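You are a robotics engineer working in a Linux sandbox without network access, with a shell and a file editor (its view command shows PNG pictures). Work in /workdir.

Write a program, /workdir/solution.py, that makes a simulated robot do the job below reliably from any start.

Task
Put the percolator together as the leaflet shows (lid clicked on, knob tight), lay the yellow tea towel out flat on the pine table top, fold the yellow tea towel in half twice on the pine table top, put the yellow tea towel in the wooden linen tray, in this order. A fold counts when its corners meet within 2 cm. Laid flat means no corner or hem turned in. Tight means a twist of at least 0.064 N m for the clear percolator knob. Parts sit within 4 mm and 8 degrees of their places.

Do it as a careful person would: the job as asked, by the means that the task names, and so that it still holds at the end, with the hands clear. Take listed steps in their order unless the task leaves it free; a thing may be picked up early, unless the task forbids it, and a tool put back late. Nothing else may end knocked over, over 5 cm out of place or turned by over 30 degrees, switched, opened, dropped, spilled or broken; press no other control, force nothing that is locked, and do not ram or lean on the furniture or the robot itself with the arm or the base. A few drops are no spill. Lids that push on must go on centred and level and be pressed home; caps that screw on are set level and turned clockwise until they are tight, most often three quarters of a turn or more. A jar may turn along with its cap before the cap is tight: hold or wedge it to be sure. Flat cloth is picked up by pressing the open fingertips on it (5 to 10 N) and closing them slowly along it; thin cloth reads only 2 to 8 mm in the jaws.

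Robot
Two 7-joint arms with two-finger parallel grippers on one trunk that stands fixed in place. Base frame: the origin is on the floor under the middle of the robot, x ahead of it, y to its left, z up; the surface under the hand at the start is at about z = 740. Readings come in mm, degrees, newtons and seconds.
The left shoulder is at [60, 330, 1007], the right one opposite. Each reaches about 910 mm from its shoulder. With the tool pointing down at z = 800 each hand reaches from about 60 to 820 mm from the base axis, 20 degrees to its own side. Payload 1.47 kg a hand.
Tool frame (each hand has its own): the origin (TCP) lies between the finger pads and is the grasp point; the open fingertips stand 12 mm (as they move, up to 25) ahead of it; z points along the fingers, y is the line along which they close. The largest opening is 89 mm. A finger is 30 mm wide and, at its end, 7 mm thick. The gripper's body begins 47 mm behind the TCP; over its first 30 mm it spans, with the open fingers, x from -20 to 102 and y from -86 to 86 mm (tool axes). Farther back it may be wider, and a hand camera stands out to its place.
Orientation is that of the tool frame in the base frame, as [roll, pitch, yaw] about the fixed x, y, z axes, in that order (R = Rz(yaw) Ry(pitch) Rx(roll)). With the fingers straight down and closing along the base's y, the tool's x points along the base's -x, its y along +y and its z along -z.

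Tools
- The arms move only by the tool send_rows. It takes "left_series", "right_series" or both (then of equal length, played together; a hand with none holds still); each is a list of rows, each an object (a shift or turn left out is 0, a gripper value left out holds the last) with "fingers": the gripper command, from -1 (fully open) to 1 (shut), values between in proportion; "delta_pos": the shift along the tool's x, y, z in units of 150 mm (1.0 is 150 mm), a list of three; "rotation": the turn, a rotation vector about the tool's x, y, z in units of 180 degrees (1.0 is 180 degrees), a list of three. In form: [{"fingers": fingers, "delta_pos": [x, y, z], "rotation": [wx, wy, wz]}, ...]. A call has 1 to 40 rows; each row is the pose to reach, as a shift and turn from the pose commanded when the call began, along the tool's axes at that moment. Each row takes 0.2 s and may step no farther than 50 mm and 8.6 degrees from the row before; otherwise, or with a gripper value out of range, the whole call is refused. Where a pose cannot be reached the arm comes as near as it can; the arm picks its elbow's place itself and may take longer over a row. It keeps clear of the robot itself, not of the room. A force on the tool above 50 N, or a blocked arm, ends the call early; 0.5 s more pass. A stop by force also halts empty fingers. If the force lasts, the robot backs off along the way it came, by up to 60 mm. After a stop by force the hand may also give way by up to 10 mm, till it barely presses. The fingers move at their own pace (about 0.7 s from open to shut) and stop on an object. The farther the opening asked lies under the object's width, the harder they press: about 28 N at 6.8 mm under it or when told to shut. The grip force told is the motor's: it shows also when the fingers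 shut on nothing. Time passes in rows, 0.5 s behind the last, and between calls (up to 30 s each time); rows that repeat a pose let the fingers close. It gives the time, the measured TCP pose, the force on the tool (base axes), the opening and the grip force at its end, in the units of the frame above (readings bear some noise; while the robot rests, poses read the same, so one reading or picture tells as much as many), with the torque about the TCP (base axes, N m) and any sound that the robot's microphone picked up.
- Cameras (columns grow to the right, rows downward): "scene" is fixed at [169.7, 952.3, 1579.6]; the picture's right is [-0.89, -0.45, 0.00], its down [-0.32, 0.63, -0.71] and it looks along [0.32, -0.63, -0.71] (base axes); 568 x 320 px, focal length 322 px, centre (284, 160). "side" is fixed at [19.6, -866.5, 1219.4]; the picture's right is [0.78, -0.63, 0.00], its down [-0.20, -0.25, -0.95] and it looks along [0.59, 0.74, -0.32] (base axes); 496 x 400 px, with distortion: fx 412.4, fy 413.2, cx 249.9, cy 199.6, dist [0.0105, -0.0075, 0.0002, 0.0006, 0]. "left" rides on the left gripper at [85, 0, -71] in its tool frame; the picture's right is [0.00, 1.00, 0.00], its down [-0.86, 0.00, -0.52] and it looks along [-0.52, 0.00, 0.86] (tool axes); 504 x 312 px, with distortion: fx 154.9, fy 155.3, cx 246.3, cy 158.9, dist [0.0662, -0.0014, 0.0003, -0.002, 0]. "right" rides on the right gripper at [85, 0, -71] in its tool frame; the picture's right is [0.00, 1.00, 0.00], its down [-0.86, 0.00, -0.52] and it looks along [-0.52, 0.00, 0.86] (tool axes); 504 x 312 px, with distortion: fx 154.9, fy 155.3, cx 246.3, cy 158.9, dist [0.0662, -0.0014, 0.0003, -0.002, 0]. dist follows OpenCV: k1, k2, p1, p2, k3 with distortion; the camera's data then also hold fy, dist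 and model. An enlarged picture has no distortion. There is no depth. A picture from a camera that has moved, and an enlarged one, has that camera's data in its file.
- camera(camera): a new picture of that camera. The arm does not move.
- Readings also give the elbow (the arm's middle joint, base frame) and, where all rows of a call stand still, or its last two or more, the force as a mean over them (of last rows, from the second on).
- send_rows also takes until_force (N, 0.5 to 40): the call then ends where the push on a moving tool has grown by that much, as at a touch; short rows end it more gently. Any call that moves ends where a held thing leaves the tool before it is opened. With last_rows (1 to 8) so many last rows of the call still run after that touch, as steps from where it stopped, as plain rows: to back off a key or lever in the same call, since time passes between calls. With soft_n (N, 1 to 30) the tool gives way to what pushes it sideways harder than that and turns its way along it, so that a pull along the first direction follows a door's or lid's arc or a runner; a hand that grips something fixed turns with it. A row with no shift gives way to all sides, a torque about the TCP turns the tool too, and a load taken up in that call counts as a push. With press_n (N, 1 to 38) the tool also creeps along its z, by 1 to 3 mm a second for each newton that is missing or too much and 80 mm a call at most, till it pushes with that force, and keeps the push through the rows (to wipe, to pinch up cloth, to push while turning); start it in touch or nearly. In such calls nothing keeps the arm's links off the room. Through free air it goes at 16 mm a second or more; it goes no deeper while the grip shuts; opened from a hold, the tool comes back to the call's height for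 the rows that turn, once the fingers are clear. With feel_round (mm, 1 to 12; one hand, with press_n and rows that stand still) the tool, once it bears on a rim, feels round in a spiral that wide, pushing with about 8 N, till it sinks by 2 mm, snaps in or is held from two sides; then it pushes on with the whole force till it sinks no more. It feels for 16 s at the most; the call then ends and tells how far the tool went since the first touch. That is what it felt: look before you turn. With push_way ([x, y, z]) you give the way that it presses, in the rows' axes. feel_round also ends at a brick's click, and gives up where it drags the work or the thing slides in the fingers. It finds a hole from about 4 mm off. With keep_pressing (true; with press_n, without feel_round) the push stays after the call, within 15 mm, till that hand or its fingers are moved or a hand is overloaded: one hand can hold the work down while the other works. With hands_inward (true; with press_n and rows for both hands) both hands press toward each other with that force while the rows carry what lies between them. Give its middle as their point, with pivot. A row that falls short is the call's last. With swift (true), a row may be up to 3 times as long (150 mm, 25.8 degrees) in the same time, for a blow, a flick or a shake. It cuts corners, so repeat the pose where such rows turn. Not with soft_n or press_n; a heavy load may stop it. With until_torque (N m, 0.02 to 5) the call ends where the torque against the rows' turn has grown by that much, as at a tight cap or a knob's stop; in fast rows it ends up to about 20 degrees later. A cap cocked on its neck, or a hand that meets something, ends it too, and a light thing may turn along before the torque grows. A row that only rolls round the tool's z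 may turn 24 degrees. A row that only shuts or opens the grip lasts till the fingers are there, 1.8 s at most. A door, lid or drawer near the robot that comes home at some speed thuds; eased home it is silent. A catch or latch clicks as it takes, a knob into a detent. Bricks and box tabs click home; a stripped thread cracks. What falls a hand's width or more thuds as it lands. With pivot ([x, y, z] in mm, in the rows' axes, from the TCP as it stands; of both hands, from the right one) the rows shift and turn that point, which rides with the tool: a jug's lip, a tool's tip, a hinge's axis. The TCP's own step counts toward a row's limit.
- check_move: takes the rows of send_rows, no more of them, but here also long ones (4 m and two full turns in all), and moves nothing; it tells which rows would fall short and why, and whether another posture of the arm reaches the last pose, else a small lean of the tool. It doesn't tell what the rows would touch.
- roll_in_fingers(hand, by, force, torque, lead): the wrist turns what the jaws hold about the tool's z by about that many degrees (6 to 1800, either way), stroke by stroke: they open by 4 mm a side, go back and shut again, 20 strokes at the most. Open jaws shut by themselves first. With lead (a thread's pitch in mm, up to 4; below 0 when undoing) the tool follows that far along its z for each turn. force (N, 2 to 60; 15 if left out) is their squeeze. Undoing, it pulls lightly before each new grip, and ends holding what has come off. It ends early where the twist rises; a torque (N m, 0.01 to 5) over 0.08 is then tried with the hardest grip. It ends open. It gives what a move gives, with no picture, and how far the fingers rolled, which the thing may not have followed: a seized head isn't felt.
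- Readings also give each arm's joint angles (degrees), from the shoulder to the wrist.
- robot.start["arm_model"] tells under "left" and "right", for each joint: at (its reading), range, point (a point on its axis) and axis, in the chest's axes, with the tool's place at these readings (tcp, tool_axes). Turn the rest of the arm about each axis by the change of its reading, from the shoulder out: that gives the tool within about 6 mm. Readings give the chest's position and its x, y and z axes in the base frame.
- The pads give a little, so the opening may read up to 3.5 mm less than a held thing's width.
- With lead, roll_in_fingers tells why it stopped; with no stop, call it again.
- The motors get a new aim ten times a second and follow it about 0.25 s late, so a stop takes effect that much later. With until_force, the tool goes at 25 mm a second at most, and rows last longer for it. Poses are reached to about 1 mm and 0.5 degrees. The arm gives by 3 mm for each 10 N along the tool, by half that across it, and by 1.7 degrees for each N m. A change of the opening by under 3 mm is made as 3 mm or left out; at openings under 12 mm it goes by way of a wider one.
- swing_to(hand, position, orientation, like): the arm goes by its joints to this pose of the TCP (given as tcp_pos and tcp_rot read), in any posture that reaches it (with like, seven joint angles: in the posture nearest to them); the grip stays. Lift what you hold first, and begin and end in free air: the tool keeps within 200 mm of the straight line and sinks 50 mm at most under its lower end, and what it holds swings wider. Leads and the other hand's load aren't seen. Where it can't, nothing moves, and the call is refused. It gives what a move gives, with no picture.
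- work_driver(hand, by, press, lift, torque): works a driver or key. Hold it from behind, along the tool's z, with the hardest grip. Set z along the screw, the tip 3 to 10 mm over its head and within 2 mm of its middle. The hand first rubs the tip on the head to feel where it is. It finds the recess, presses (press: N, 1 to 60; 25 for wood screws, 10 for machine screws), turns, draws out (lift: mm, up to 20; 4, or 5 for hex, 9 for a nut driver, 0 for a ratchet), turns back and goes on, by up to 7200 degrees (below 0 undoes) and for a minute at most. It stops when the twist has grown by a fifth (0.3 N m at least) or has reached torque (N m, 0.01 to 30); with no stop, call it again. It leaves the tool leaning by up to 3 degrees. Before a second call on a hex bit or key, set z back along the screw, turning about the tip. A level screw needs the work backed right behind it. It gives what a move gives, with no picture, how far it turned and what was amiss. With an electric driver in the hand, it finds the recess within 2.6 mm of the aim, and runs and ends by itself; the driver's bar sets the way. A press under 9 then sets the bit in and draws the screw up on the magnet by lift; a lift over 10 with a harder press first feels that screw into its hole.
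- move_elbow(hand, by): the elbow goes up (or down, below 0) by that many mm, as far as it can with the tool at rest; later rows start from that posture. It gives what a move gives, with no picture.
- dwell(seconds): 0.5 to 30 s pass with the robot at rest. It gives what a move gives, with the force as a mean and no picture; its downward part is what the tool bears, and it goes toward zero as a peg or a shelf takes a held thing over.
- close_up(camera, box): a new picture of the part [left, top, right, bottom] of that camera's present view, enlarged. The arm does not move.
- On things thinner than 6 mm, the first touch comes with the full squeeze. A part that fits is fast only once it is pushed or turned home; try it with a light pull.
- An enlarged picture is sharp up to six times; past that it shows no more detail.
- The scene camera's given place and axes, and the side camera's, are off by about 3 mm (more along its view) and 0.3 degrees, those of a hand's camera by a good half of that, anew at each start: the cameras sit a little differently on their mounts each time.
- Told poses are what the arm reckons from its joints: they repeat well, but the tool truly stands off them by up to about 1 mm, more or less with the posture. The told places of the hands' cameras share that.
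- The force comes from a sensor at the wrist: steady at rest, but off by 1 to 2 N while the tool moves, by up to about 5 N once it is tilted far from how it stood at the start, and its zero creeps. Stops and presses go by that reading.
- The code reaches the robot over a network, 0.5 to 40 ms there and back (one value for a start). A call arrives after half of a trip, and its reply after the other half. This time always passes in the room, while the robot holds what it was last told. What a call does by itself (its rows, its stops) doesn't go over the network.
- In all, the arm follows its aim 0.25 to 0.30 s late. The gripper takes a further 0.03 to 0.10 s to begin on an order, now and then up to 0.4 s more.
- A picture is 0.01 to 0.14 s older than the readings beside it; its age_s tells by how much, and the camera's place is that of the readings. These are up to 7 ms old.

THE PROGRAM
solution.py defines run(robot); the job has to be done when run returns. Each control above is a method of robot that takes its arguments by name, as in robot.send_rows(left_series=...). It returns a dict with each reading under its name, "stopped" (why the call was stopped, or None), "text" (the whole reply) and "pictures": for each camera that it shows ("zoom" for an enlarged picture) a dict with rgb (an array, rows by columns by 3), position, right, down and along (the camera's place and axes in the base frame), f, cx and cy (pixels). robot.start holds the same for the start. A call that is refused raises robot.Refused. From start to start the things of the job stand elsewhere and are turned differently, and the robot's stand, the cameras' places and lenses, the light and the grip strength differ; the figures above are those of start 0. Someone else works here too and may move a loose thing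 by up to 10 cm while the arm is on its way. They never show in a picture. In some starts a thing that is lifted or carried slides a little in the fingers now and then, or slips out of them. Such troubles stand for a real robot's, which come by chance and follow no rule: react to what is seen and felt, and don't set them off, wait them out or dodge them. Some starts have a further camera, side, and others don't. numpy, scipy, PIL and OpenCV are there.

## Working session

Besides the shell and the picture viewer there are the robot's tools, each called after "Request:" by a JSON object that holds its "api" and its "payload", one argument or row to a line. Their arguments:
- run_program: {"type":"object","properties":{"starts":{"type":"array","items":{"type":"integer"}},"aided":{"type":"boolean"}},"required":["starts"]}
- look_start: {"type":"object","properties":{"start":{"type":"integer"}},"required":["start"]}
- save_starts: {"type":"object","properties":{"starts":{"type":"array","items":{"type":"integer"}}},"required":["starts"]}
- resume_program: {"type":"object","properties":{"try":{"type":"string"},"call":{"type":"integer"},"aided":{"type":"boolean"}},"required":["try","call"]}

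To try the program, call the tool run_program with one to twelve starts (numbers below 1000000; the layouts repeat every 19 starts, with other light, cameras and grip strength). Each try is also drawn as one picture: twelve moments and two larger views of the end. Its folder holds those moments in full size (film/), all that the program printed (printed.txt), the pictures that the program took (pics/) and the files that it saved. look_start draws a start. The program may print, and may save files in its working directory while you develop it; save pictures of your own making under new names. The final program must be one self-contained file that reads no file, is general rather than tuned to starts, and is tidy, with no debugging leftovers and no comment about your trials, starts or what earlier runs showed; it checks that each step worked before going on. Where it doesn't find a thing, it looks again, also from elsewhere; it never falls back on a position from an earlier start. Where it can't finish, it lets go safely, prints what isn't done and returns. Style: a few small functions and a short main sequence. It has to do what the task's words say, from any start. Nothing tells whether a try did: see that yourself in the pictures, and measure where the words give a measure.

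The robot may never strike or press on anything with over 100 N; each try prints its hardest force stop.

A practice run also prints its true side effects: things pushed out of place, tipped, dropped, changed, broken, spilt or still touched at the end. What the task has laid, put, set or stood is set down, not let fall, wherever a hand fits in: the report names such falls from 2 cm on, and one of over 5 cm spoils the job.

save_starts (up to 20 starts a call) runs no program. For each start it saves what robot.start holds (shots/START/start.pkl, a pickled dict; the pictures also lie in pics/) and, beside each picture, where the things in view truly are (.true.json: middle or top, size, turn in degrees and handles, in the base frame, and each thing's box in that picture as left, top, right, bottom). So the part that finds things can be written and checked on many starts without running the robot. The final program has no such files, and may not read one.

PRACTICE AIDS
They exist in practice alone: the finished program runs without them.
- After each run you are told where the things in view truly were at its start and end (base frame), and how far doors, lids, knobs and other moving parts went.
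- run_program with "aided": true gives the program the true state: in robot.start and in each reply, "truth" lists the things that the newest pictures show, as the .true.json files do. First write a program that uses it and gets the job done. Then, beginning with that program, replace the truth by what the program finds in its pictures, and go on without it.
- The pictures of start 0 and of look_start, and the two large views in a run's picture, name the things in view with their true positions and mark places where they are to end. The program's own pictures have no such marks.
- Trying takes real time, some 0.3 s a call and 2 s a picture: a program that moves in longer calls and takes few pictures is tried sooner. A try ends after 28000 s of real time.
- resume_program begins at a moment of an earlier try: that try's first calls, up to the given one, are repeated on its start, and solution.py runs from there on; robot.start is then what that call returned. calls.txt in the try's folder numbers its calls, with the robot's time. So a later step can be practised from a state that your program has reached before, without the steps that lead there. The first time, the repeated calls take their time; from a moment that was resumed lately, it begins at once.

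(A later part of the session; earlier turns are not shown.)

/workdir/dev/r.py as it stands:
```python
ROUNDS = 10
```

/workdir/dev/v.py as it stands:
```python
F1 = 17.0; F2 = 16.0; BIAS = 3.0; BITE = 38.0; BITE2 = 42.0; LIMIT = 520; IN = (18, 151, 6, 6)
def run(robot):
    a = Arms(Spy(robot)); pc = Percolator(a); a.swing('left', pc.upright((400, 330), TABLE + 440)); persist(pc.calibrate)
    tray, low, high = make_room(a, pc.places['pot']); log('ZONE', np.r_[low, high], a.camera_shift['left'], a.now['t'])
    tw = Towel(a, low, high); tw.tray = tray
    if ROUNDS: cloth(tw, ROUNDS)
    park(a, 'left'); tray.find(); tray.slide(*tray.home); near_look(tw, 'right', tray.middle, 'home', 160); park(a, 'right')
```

View /workdir/m0.png

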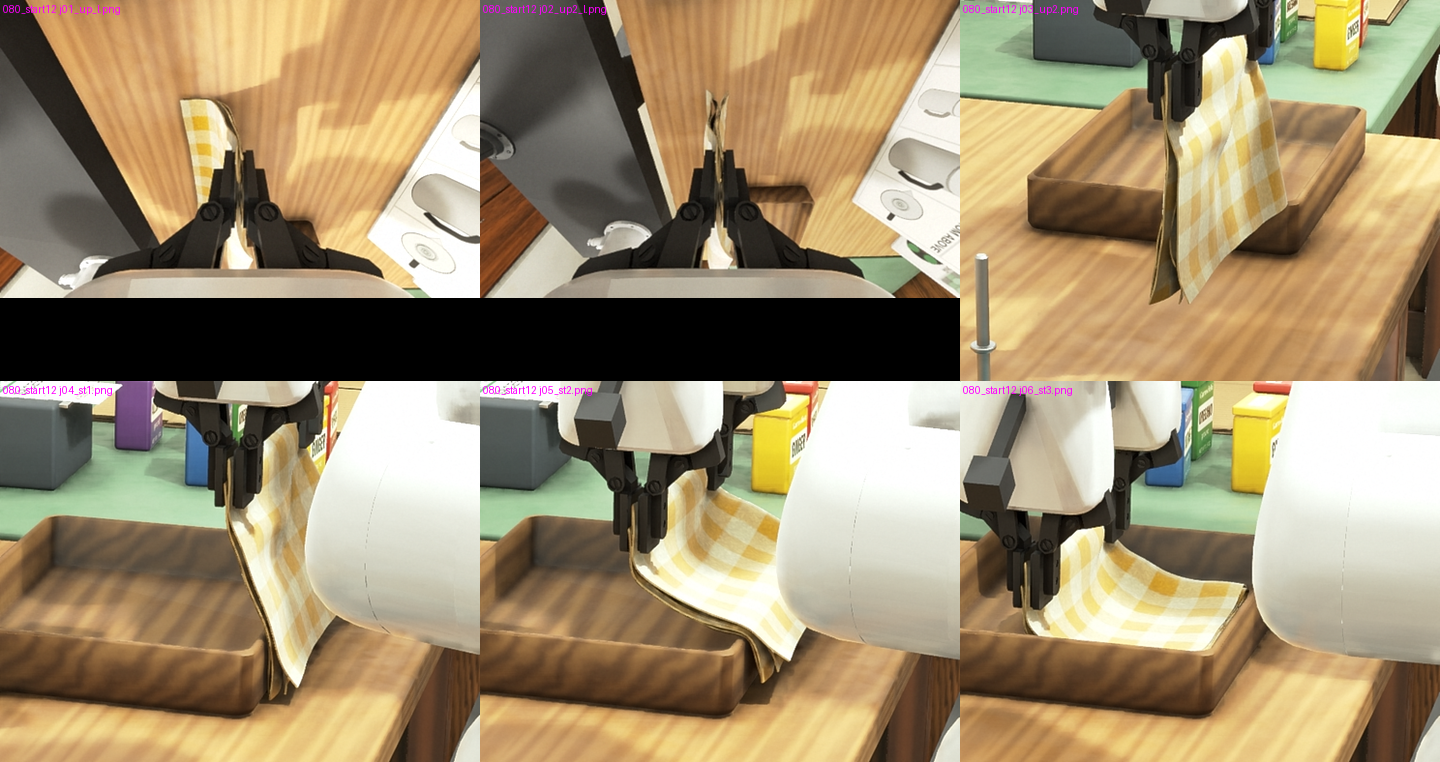

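```bash
cd /workdir && wc -l dev/p*.py dev/tw.py dev/e21.py dev/v.py dev/r.py dev/dbg.py && cat dev/p0_head.py dev/p1_arms.py
```

```text
   41 dev/p0_head.py
  162 dev/p1_arms.py
   96 dev/p2_view.py
   75 dev/p3_parts_see.py
  140 dev/p4_towel_see.py
  232 dev/p5_percolator.py
  365 dev/p6_towel.py
  178 dev/p7_room.py
   88 dev/tw.py
   27 dev/e21.py
    7 dev/v.py
    1 dev/r.py
   39 dev/dbg.py
 1451 total
"""Assemble the percolator, then spread, fold and put away the tea towel."""
import collections
import itertools

import cv2
import numpy as np
from scipy import ndimage
from scipy.optimize import least_squares
from scipy.spatial.transform import Rotation

HANDS = ("left", "right")
SIDE = {"left": 1.0, "right": -1.0}
OPEN = 89.0
TABLE = 740.0


class Failed(Exception):
    """A step could not be done."""


def unit(v):
    v = np.asarray(v, float)
    return v / np.linalg.norm(v)


def norm(v):
    return float(np.linalg.norm(v))


def heading(v):
    return float(np.degrees(np.arctan2(v[1], v[0])))


def toward(angle):
    return np.array([np.cos(np.radians(angle)), np.sin(np.radians(angle))])


def wrap(angle, period=360.0):
    return (angle + period / 2) % period - period / 2


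# ---------------------------------------------------------------- moving the arms

def pose(xy, z, yaw, lean=(0.0, 0.0)):
    """A hand pose: place, turn about the vertical, and the way the fingers lean (degrees).

    At yaw 0 the fingers close along y and the camera is on the robot's side."""
    return np.array([xy[0], xy[1], z, yaw, lean[0], lean[1]], float)


def axes_of(p):
    lean = Rotation.from_rotvec([p[5], -p[4], 0.0], degrees=True)
    return (lean * Rotation.from_euler("z", p[3], degrees=True)).as_matrix() @ np.diag([-1.0, 1.0, -1.0])


def raised(p, dz):
    return p + [0, 0, dz, 0, 0, 0]


def shifted(p, xy):
    return p + [xy[0], xy[1], 0, 0, 0, 0]


def turned(p, angle):
    return p + [0, 0, 0, angle, 0, 0]


def fingertip(gap):
    """How far the fingertips stand ahead of the TCP at this opening."""
    return 25.0 - 13.0 * ((gap - 10.0) / 79.0) ** 2


class Arms:
    """The robot's controls, with poses in the base frame."""

    def __init__(self, robot):
        self.robot = robot
        self.now = robot.dwell(seconds=0.5)
        self.shoulder = {h: np.array(self.now["chest position"][:2]) + [60.0, 330.0 * SIDE[h]] for h in HANDS}
        self.aim = {h: self.pose(h) for h in HANDS}
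        self.camera_shift = {h: np.zeros(3) for h in HANDS}

    def axes(self, hand):
        return Rotation.from_euler("xyz", self.now[hand + "_tcp_rot"], degrees=True).as_matrix()

    def place(self, hand):
        return np.array(self.now[hand + "_tcp_pos"], float)

    def gap(self, hand):
        return self.now[hand + "_finger_gap"]

    def force(self, hand):
        return np.array(self.now[hand + "_contact_force"], float)

    def wrist(self, hand, xy, yaw):
        """The last joint's angle that this yaw takes with the elbow up."""
        return SIDE[hand] * (yaw - heading(np.asarray(xy[:2]) - self.shoulder[hand])) - 180.0

    def yaw_for(self, hand, xy, wrist):
        return SIDE[hand] * (wrist - self.wrist(hand, xy, 0.0))

    def easy_yaw(self, hand, xy, yaw, period=360.0, wrist=0.0):
        """The yaw, give or take whole periods, that leaves the last joint nearest to `wrist`."""
        return yaw - SIDE[hand] * period * round((self.wrist(hand, xy, yaw) - wrist) / period)

    def pose(self, hand):
        axes, place = self.axes(hand), self.place(hand)
        flat = axes[:2, 2]
        lean = flat / max(norm(flat), 1e-9) * np.degrees(np.arctan2(norm(flat), -axes[2, 2]))
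        yaw = heading(Rotation.from_rotvec([-lean[1], lean[0], 0], degrees=True).apply(-axes[:, 0]))
        return pose(place, place[2], self.easy_yaw(hand, place, yaw, wrist=self.now[hand + "_joint angles"][6]), lean)

    def call(self, control, hands, goals=None, **arguments):
        """Use a control, and keep track of the poses that the next rows will start from."""
        self.now = getattr(self.robot, control)(**arguments)
        if self.now["stopped"] and "as was ask" not in self.now["stopped"] and "torque" not in self.now["stopped"]: say(self, 'STOP ' + control)  #DBG
        for hand in hands:
            found = self.pose(hand)
            goal = goals[hand] if goals and not self.now["stopped"] else found
            self.aim[hand] = goal + 0.3 * (found - goal) if norm(found - goal) < 2.0 else found
        return self.now["stopped"]

    def rows(self, hand, poses, gaps):
        place, axes = self.aim[hand][:3], axes_of(self.aim[hand])
        rows = []
        for p, gap in zip(poses, gaps):
            row = {"delta_pos": (axes.T @ (p[:3] - place) / 150.0).tolist(),
                   "rotation": (Rotation.from_matrix(axes.T @ axes_of(p)).as_rotvec() / np.pi).tolist()}
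            if gap is not None:
                row["fingers"] = float(np.clip(1.0 - 2.0 * gap / OPEN, -1.0, 1.0))
            rows.append(row)
        return rows

    def trace(self, ways, speed, spin):
        """Cut each hand's way points into rows that the hands play together."""
        last = {h: self.aim[h] for h in ways}
        out = {h: [] for h in ways}
        for goals in zip(*ways.values()):
            steps = [g - last[h] for h, g in zip(ways, goals)]
            seconds = max(max(norm(s[:3]) / speed, (abs(s[3]) + norm(s[4:])) / spin) for s in steps)
            count = max(1, int(np.ceil(seconds / 0.2)))
            for h, s in zip(ways, steps):
                out[h] += [last[h] + s * k / count for k in range(1, count + 1)]
                last[h] = last[h] + s
        return {h: poses + poses[-1:] for h, poses in out.items()}

    def move(self, ways, speed=220.0, gap=None, spin=40.0, **options):
        """Take one or both hands through their way points; returns why it stopped, or None."""
        poses = self.trace({h: np.atleast_2d(w) for h, w in ways.items()}, speed, spin)
        total = len(next(iter(poses.values())))
        size = int(np.ceil(total / np.ceil(total / 40)))
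        for first in range(0, total, size):
            part = {h: p[first:first + size] for h, p in poses.items()}
            series = {h + "_series": self.rows(h, p, [gap] * size) for h, p in part.items()}
            if self.call("send_rows", part, {h: p[-1] for h, p in part.items()}, **series, **options):
                return self.now["stopped"]
            if any(norm(self.place(h) - p[-1][:3]) > 15 for h, p in part.items()):
                log('SHORT', [(h[0], self.place(h).astype(int), p[-1].astype(int)) for h, p in part.items()], [str(v)[8:90] for k, v in self.now.items() if 'reach' in k])  #DBG
                return "out of reach"
        return None

    def travel(self, goals, height, **options):
        """Go up to a safe height, across, and down to the goals."""
        def lifted(p):
            return raised(p, max(0.0, height - p[2]))
        return self.move({h: [lifted(self.aim[h]), lifted(goal), goal] for h, goal in goals.items()}, **options)

    def fingers(self, hands, gaps, **options):
        gaps = np.atleast_1d(gaps)
        series = {h + "_series": self.rows(h, [self.aim[h]] * len(gaps), gaps) for h in hands}
        return self.call("send_rows", hands, None if options else self.aim, **series, **options)

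    def work_fingers(self, strokes, press):
        """Open or shut slowly while pressing down; a stroke is (first gap, last gap, the hand's shift meanwhile)."""
        count = max(1, int(max(abs(last - first) for first, last, _ in strokes.values()) / 5))
        shares = np.clip(np.arange(count + 4) / count, 0, 1)
        series = {}
        for hand, (first, last, shift) in strokes.items():
            gaps = first + (last - first) * np.r_[0, shares[:-1]]
            series[hand + "_series"] = self.rows(hand, [shifted(self.aim[hand], share * shift) for share in shares],
                                                 np.where(gaps < 13, 0.0, gaps))
        return self.call("send_rows", strokes, **series, press_n=press)

    def swing(self, hand, goal):
        """Go by the joints, and arrive with the elbow up."""
        reach = heading(goal[:2] - self.shoulder[hand]) * -SIDE[hand]
        like = [reach, 5.0, 0.0, 105.0, 0.0, 75.0, float(np.clip(self.wrist(hand, goal, goal[3]), -170, 170))]
        turn = Rotation.from_matrix(axes_of(goal)).as_euler("xyz", degrees=True)
        self.call("swing_to", [hand], {hand: goal}, hand=hand, position=goal[:3].tolist(), orientation=turn.tolist(),
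                  like=like)

    def wait(self, seconds):
        self.call("dwell", [], seconds=seconds)

    def picture(self, hand, points=None):
        """The hand camera's picture, or the part of it that shows these points, enlarged."""
        shift = self.axes(hand) @ self.camera_shift[hand]
        whole = View(self.robot.camera(camera=hand)["pictures"][hand], shift)
        if points is None:
            return whole
        return View(self.robot.close_up(camera=hand, box=whole.box_round(points))["pictures"]["zoom"], shift)
```

```bash
cd /workdir && cat dev/p6_towel.py
```

```text
# ---------------------------------------------------------------- handling the towel

Spot = collections.namedtuple("Spot", "pose gap shift")


def level_spot(point, yaw, gap):
    return Spot(pose(point, TABLE + fingertip(gap), yaw), gap, np.zeros(2))


def top_spot(tip):
    """A grip of the top layer alone, a little way in from a pointed place."""
    return level_spot(tip.point + 48 * toward(tip.inward), tip.inward + 90, 44.0)


def edge_spot(point, inward, bite, thickness=1.3):
    """A grip of an edge: one finger holds the cloth down, the other comes along the table and scoops it up."""
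    gap, way = bite + 7.0, toward(inward)
    tilt = thickness / (gap + 7)
    middle = point + (bite - gap / 2 - tilt * fingertip(gap)) * way
    return Spot(pose(middle, TABLE + fingertip(gap), inward + 90, np.degrees(tilt) * way), gap, (gap / 2 - 1) * way)


def tip_spot(sight, tip, inward):
    """A grip of a pointed place: of a flat corner by the hem that lies across `inward`, else across the point."""
    if sight.squareness(tip) > 0.4:
        swing = 45.0 if wrap(inward - tip.inward) > 0 else -45.0
        return edge_spot(tip.point + 17 * toward(tip.inward - swing), tip.inward + swing, BITE)
    middle = tip.point + 24 * toward(tip.inward)
    steps = np.arange(-40.0, 41.0)
    across = toward(tip.inward + 90)
    covered = steps[sight.at(sight.mask, middle + steps[:, None] * across)]
    low, high = (covered.min(), covered.max()) if len(covered) else (0.0, 0.0)
    return level_spot(middle + (low + high) / 2 * across, tip.inward, float(np.clip(high - low + 8, 46, 70)))


def scoop_pose(point, inward, yaw, gap):
    """The inner fingertip bears on the folded towel at this point, and the outer one on the table beside it."""
    tilt, way, ahead = min(np.arcsin(STACK / (gap + 7)), np.radians(13)), toward(inward), fingertip(gap)
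    return pose(point - (ahead * np.sin(tilt) + gap / 2 * np.cos(tilt)) * way,
                TABLE + ahead * np.cos(tilt) + (gap / 2 + 7) * np.sin(tilt), yaw, np.degrees(tilt) * way)


def pair(middle, height, span, angle=90.0, lean=0.0, spin=0.0):
    """Poses for hands that hold a line of the towel between them; a spin of 180 turns their cameras outward."""
    return {h: pose(middle + SIDE[h] * span / 2 * toward(angle), TABLE + height, angle - 90 + SIDE[h] * (90 + spin),
                    lean * toward(angle - 90)) for h in HANDS}


def leaning(arms, xy, height, turn):
    """A pose on the second fold's arc, with the fingers pointing along the cloth as far as the reach allows."""
    poses = [pose(xy, TABLE + height, -90 - turn, lean * toward(-turn)) for lean in np.linspace(min(35, turn / 2), 0, 15)]
    return next((p for p in poses if norm(p[:2] - 247 * axes_of(p)[:2, 2] - arms.shoulder["right"]) < 693), poses[-1])


class Towel:
    """Both hands' work on the towel, within the clear part of the table from `low` to `high`."""

    def __init__(self, arms, low, high):
        self.arms, self.low, self.high = arms, np.array(low, float), np.array(high, float)
        self.mid = np.array([self.low[0] + 200.0, max(self.high[1] - 270.0, (self.high[1] + self.low[1]) / 2 + 10)])
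        self.near_hem = max(self.low[0] + 15.0, min(self.high[0] - 372.0, 290.0))
        self.level_yaw, self.tried, self.hem_helps = {}, [], True

    def usable(self, hand, xy, yaw):
        """The nearest yaw that the wrist can take there."""
        return self.arms.yaw_for(hand, xy, np.clip(self.arms.wrist(hand, xy, yaw), -165.0, 165.0))

    def sight(self, low, high):
        plan = Plan([self.arms.picture("left", patch(low, high, TABLE))], low, high, TABLE + 2)
        return Sight(plan, (plan.xy > self.low + 2).all(-1) & (plan.xy[..., 0] < self.high[0] - 2))

    def look(self, across=0.0, closely=True):
        xy = np.array([self.mid[0] + 10.0, max(self.mid[1] + across, -40.0)])
        self.arms.travel({"left": pose(xy, TABLE + 380, self.usable("left", xy, 0.0), (-8, 0))}, TABLE + 260, gap=OPEN)
        sight = self.sight(self.low - [10, 20], self.high + [10, 60])
        if closely:
            sight = self.sight(np.floor(sight.outline.min(0) - 40), np.ceil(sight.outline.max(0) + 40))
        draw(self, sight)  #DBG
        return sight

    def corner_look(self, corner, tag=''):
        """The loose corners' surroundings, seen closely from straight above."""
        self.arms.travel({"left": pose(corner + [70, -25], TABLE + 190, 0.0)}, TABLE + 190, gap=OPEN)
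        sight = self.sight(np.floor(corner - [50, 170]), np.floor(corner + [130, 60]))
        draw(self, sight, tag)  #DBG
        return sight

    def cramp(self, hand, spot):
        """By how much the hand at this spot would be short of room or of reach."""
        place, ahead, across = spot.pose[:2], toward(spot.pose[3]), toward(spot.pose[3] + 90)
        fingers = np.array([place + a * ahead + b * across * (spot.gap / 2 + 7) for a in (-15, 15) for b in (-1, 1)])
        body = np.array([place + a * ahead + b * across for a in (-102, 20) for b in (-70, 70)])
        radius = norm(place - self.arms.shoulder[hand])
        return max(0.0, self.low[1] + 25 - fingers[:, 1].min(), fingers[:, 1].max() - self.high[1] - 10,
                   self.low[0] + 5 - place[0], fingers[:, 0].max() - self.high[0] + 3,
                   *(body.max(0) - self.high - [40, 70]), radius - 675, 195 - radius,
                   abs(self.arms.wrist(hand, place, spot.pose[3])) - 168)

    def facing(self, hand, spot, span):
        """The spot, turned so that the wrist can later point the cloth's `span` at the other hand."""
        turn = wrap(-90.0 * SIDE[hand] - span)
        best = min((spot._replace(pose=turned(spot.pose, 180.0 * k)) for k in range(-4, 5)),
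                   key=lambda s: 50 * self.cramp(hand, s) + abs(SIDE[hand] * (s.pose[3] + turn) - 60.0))
        self.level_yaw[hand] = best.pose[3] + turn
        return best

    def touch_down(self, spots, press):
        """Set the fingertips on their spots."""
        arms = self.arms
        mark(spots)  #DBG
        if arms.travel({h: raised(s.pose, 70) for h, s in spots.items()}, TABLE + 200):
            raise Failed("the towel is out of reach")
        for hand, spot in spots.items():
            arms.fingers([hand], spot.gap)
        arms.move({h: raised(s.pose, 45) for h, s in spots.items()}, speed=100)
        arms.move({h: raised(s.pose, 2) for h, s in spots.items()}, speed=25, until_force=press)
        arms.fingers(spots, [None] * 4, press_n=press)
        if max(arms.place(h)[2] - s.pose[2] for h, s in spots.items()) > 22:
            raise Failed("something is in the way of the fingers")

    def pinch(self, spots):
        arms = self.arms
        self.tried += [spot.pose[:2] for spot in spots.values()]
        self.touch_down(spots, 7)
        gaps = {h: s.gap for h, s in spots.items()}
        for _ in range(8):
            if not arms.work_fingers({h: (gaps[h], 0.0, s.shift * gaps[h] / s.gap) for h, s in spots.items()}, 7):
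                break
            gaps = {h: arms.gap(h) for h in spots}
        say(arms, 'shut', *spots)  #DBG
        self.carry({h: raised(arms.aim[h], 20) for h in spots}, speed=60)
        if min(arms.gap(h) for h in spots) < 1.3:
            raise Failed("the grip of the towel is too slight")

    def holds(self, hand):
        return 0.8 < self.arms.gap(hand) < 18

    def carry(self, ways, speed=130.0):
        if self.arms.move(ways, speed=speed):
            raise Failed("the towel could not be carried on")
        if not all(self.holds(h) for h in ways):
            raise Failed("the towel is not in the hand")

    def smooth_out(self, way, apart=np.zeros(2)):
        """Let go, and stroke the pinched-up ends out along this way without touching what lies flat."""
        arms = self.arms
        arms.fingers(HANDS, 21.0)
        ends = {h: shifted(arms.aim[h], 42 * way) for h in HANDS}
        arms.move({h: [end, shifted(raised(end, 70), SIDE[h] * apart)] for h, end in ends.items()}, speed=80)

    def let_go(self):
        """Set down whatever the hands hold, in the middle of the clear part."""
        arms = self.arms
        holding = sorted((h for h in HANDS if self.holds(h)), key=lambda h: arms.aim[h][2])
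        for hand in sorted(HANDS, key=lambda h: holding.index(h) if h in holding else -1):
            place = arms.aim[hand]
            if hand in holding and place[2] > TABLE + 70:
                xy = self.mid + [60, 150 * SIDE[hand]]
                yaw = self.usable(hand, xy, place[3])
                arms.move({hand: [pose(xy - [60, 40 * SIDE[hand]], place[2], yaw), pose(xy, TABLE + 45, yaw)]}, speed=150)
            arms.fingers([hand], max(50.0, arms.gap(hand)))
            arms.move({hand: raised(arms.aim[hand], 60)})
            park(arms, hand)

    # ---- spreading

    def trail(self):
        """Let the towel hang from the right hand, then draw it over the table: its lowest corner comes last."""
        arms = self.arms

        def at(across, height, lean):
            xy = self.mid + [0, across]
            return pose(xy, TABLE + height, self.usable("right", xy, -30.0), lean * unit(xy - arms.shoulder["right"]))

        self.carry({"right": [raised(arms.aim["right"], 120), at(190, 570, 55)]}, speed=200)
        arms.wait(1.0)
        self.carry({"right": [at(170, 520, 48), at(-130, 270, 0), at(-250, 230, 0)]})

    def abreast(self, x, height, width, lean=0.0):
        """Poses for the hands side by side."""
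        places = {h: np.array([x, self.mid[1] + SIDE[h] * width / 2]) for h in HANDS}
        return {h: pose(xy, TABLE + height, self.usable(h, xy, self.level_yaw[h]), (lean, 0)) for h, xy in places.items()}

    def carry_both(self, stands, speed=130.0):
        self.carry({h: [poses[h] for poses in stands] for h in HANDS}, speed)

    def carry_abreast(self, *stations):
        self.carry_both([self.abreast(*station) for station in stations])

    def stretch(self, most):
        """Lift the towel between the hands and draw it taut; returns how far apart they get."""
        arms, x = self.arms, self.low[0] + 170.0
        width = min(norm(arms.place("left") - arms.place("right")), 280.0)
        self.carry({h: raised(arms.aim[h], max(0.0, TABLE + 120 - arms.aim[h][2])) for h in HANDS})
        self.carry_abreast((x, 400, width))
        arms.move(self.abreast(x, 400, most), speed=25, until_force=2.0)
        width = norm(arms.place("left") - arms.place("right"))
        log('WIDTH', round(width), arms.gap('left'), arms.gap('right'), arms.force('left'), [round(arms.aim[h][3]) for h in HANDS])  #DBG
        return width

    def lay(self, width, length):
        """Draw the hanging towel over the table's front edge, and down flat behind it."""
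        edge, end = self.low[0], self.near_hem + length
        self.carry_abreast((edge - 15, 380, width, -22), (edge - 15, length - 28, width, -22), (edge + 140, 130, width),
                           (end - 40, 50, width), (end, 31, width))
        self.smooth_out(toward(0))

    def hem_spots(self, sight):
        """Grips for the ends of the likeliest long hem that the hands can get at, if there is one."""
        for score, left, right, inward in sight.long_hems():
            spots = {hand: self.facing(hand, tip_spot(sight, tip, inward), heading(other.point - tip.point))
                     for hand, tip, other in (("left", left, right), ("right", right, left))}
            log('HEM', round(score, 2), [(round(s.gap), round(self.cramp(h, s))) for h, s in spots.items()]) if score > 0.55 else 0  #DBG
            if score > 0.55 and max(self.cramp(h, s) for h, s in spots.items()) < 6:
                return spots
        return None

    def first_spot(self, sight):
        """Where to take the towel to let it hang: best by one of its own corners."""
        middle = sight.outline.mean(0)
        choices = [(-9.0, level_spot(middle, 0.0, 60.0), 0.0)]
        for tip in sight.tips:
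            worth = sight.squareness(tip) + norm(tip.point - middle) / 100
            choices += [(worth, tip_spot(sight, tip, tip.inward + turn), tip.inward) for turn in (-45, 45)]
            choices += [(worth - (0.5 if self.hem_helps else -0.5), top_spot(tip), tip.inward)]

        def promise(choice):
            spot = self.facing("right", *choice[1:])
            used = sum(norm(spot.pose[:2] - earlier) < 30 for earlier in self.tried[-3:])
            return choice[0] - 2 * used - self.cramp("right", spot) - 10 * bool(self.cramp("right", spot))

        return self.facing("right", *max(choices, key=promise)[1:])

    def lay_by_diagonal(self, sight):
        """Hang the towel from a tip, take the corner that trails, and lay it down from these two."""
        arms = self.arms
        park(arms, "left")
        self.pinch({"right": self.first_spot(sight)})
        self.trail()
        sight = self.look(110, closely=False)
        tip = max(sight.tips, key=lambda t: t.point[1])
        log('TRAIL', round(tip.point[1] - arms.place("right")[1]), round(sight.squareness(tip), 1))  #DBG
        spot = self.facing("left", tip_spot(sight, tip, tip.inward + 45 * np.sign(wrap(-90 - tip.inward))), tip.inward)
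        if tip.point[1] < arms.place("right")[1] + 270 or self.cramp("left", spot):
            park(arms, "left")
            down = shifted(raised(arms.aim["right"], -180), (0, 10))
            arms.move({"right": down}, speed=130)
            raise Failed("the towel trails too short")
        self.pinch({"left": spot})
        self.lay(self.stretch(500.0) - 20, 260)

    def spread(self, sight):
        spots = self.hem_spots(sight) if self.hem_helps else None
        if spots:
            self.pinch(spots)
            self.lay(self.stretch(LONG) - 6, SHORT - BITE)
        else:
            self.lay_by_diagonal(sight)
        return bool(spots)

    # ---- folding

    def fold_once(self, sight):
        """Lift the towel by the middles of its short hems, and draw it over the table's edge with both halves hanging."""
        arms, edge = self.arms, self.low[0]
        near_left, near_right, far_right, far_left = sight.corners
        left, right = (near_left + far_left) / 2, (near_right + far_right) / 2
        middle, span, angle = (left + right) / 2, norm(left - right) - 38, heading(left - right)
        self.pinch({h: Spot(p, 48.0, np.zeros(2)) for h, p in pair(middle, fingertip(48), span, angle).items()})

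        across, last = max(min(self.high[1] - 255, -125), self.low[1] + 228), max(475 - edge, 230)

        def at(run, height, lean=0.0):
            return pair(np.array([edge + run, across]), height, span - 2, lean=lean)

        self.carry_both([pair(middle, 215, span - 2, angle), at(-30, 215, -22)])
        arms.wait(1.0)
        self.carry_both([at(-30, 145, -22), at(90, 95), at(last - 40, 48), at(last, 31)], 100)
        probe(arms, 'half')  #DBG
        ends = arms.aim["left"][:2], arms.aim["right"][:2]
        arms.fingers(["left"], 24)
        arms.fingers(["right"], 16)
        arms.move({"left": raised(arms.aim["left"], 40)}, speed=60)
        return ends

    def fold_again(self, left, right):
        """Lead the crease's right end, which still stands between the fingers, round by the near side onto its left end."""
        arms = self.arms
        self.corner_look(left - [150, -19], 'half')
        park(arms, "left")
        arms.fingers(["right"], [0, 0])
        middle, radius = (left + right) / 2, norm(left - right) / 2
        stations = [(middle + np.sqrt(radius ** 2 - (height - 31) ** 2) * toward(-90 - turn), height, turn)
                    for turn, height in ((12, 62), (35, 90), (62, 105), (90, 110), (118, 105), (145, 88), (168, 62))]
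        way = [leaning(arms, xy, height, turn) for xy, height, turn in stations + [(left + SET + [12, 0], 45, 180)]]
        log('LEAN', *[round(norm(p[4:])) for p in way[-3:]])  #DBG
        self.carry({"right": way + [pose(left + SET, TABLE + 37, -270)]}, speed=100)
        arms.fingers(["right"], 24)
        arms.move({"right": raised(arms.aim["right"], 40)}, speed=60)

    def smooth(self, sight, floor=TABLE):
        """Hold the fold down at its open end, and stroke the top layers taut toward the loose corners."""
        arms = self.arms
        loose, fold, closed, _ = sight.corners
        along, back = unit(loose - fold), unit(closed - fold)
        tips = {"right": pose(fold + 10 * along + 17 * back, floor + 31, heading(back), 5 * along),
                "left": pose(loose - 42 * along + 28 * back, floor + 31, heading(back) + 180, -5 * along)}
        arms.travel({"left": raised(tips["left"], 35), "right": shifted(raised(tips["right"], 26), -22 * along)}, TABLE + 200, gap=0)
        arms.move({"right": raised(tips["right"], 4)}, speed=25)
        for hand, press in (("right", 8.0), ("left", 1.5)):
            arms.move({hand: raised(tips[hand], 2)}, speed=25, until_force=press)
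            arms.fingers([hand], [None] * 5, press_n=press)
        arms.move({"left": shifted(arms.aim["left"], 18 * along)}, speed=15, press_n=1.5)
        for hand in ("right", "left"):
            arms.move({hand: raised(arms.aim[hand], 45)}, speed=60)

    # ---- putting it away

    def scoop(self, sight):
        """Take all four layers at both ends of the crease."""
        arms = self.arms
        _, _, right, left = sight.corners
        along = unit(left - right)
        inward, gaps = heading(along) + 90, np.r_[np.linspace(60, 14, 12), 5, 5, 5]
        points = {"left": left - 26 * along + 52 * toward(inward), "right": right + 26 * along + 52 * toward(inward)}
        strokes = {h: np.array([scoop_pose(points[h], inward, inward - 180 + 270 * SIDE[h], gap) for gap in gaps])
                   for h in HANDS}
        self.touch_down({h: Spot(strokes[h][0], gaps[0], np.zeros(2)) for h in HANDS}, 24)
        series = {}
        for hand, stroke in strokes.items():
            stroke[:, 2] += arms.aim[hand][2] - stroke[0, 2] - 0.3 * (fingertip(gaps) - fingertip(gaps[0]))
            series[hand + "_series"] = arms.rows(hand, np.r_[stroke[1:], stroke[-1:]], np.where(gaps < 13, 0.0, gaps))
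        arms.call("send_rows", HANDS, **series, press_n=24)
        arms.call("send_rows", HANDS, **{h + "_series": arms.rows(h, [raised(arms.aim[h], 10 * k) for k in (1, 2, 3, 3)], [None] * 4)
                                         for h in HANDS})
        log('LIFT', *[arms.gap(h) for h in HANDS])  #DBG

    def put_in(self, sight, middle, yaw):
        """Let the folded towel hang by its crease, and draw it over the tray's near wall and down inside."""
        arms = self.arms
        self.scoop(sight)
        left, right = arms.aim["left"][:2], arms.aim["right"][:2]
        start, span, angle = (left + right) / 2, norm(left - right), heading(left - right)
        wall = middle + 5 * toward(yaw) - TRAY_WIDTH / 2 * toward(yaw - 90)

        def at(run, height, lean=0.0):
            return pair(wall + run * toward(yaw - 90), height, span, yaw, lean, 180)

        self.carry_both([pair(start - [run, 0], height, span, angle, 0, 180) for run, height in ((40, 120), (100, 200))]
                        + [at(-45, 230, -15)], 110)
        arms.wait(1.0)
        self.carry_both([at(-45, 170, -15), at(20, 155), at(70, 120), at(130, 75), at(165, 42), at(165, 38)], 90)
        arms.fingers(HANDS, [21, 30, 40])
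        arms.move({h: raised(arms.aim[h], 90) for h in HANDS}, speed=80)

    def look_in(self, middle):
        """The towel in the tray, seen from as straight above as the left hand gets."""
        arms = self.arms
        out = unit(middle - arms.shoulder["left"])
        arms.travel({"left": pose(middle - 120 * out, TABLE + 300, heading(out) + 180, 25 * out)}, TABLE + 260, gap=OPEN)
        low, high = np.floor(middle - 175), np.floor(middle + 175)
        plan = Plan([arms.picture("left", patch(low, high, TABLE))], low, high, TABLE + 12)
        sight = Sight(plan, plan.seen)
        draw(self, sight)  #DBG
        return sight
```

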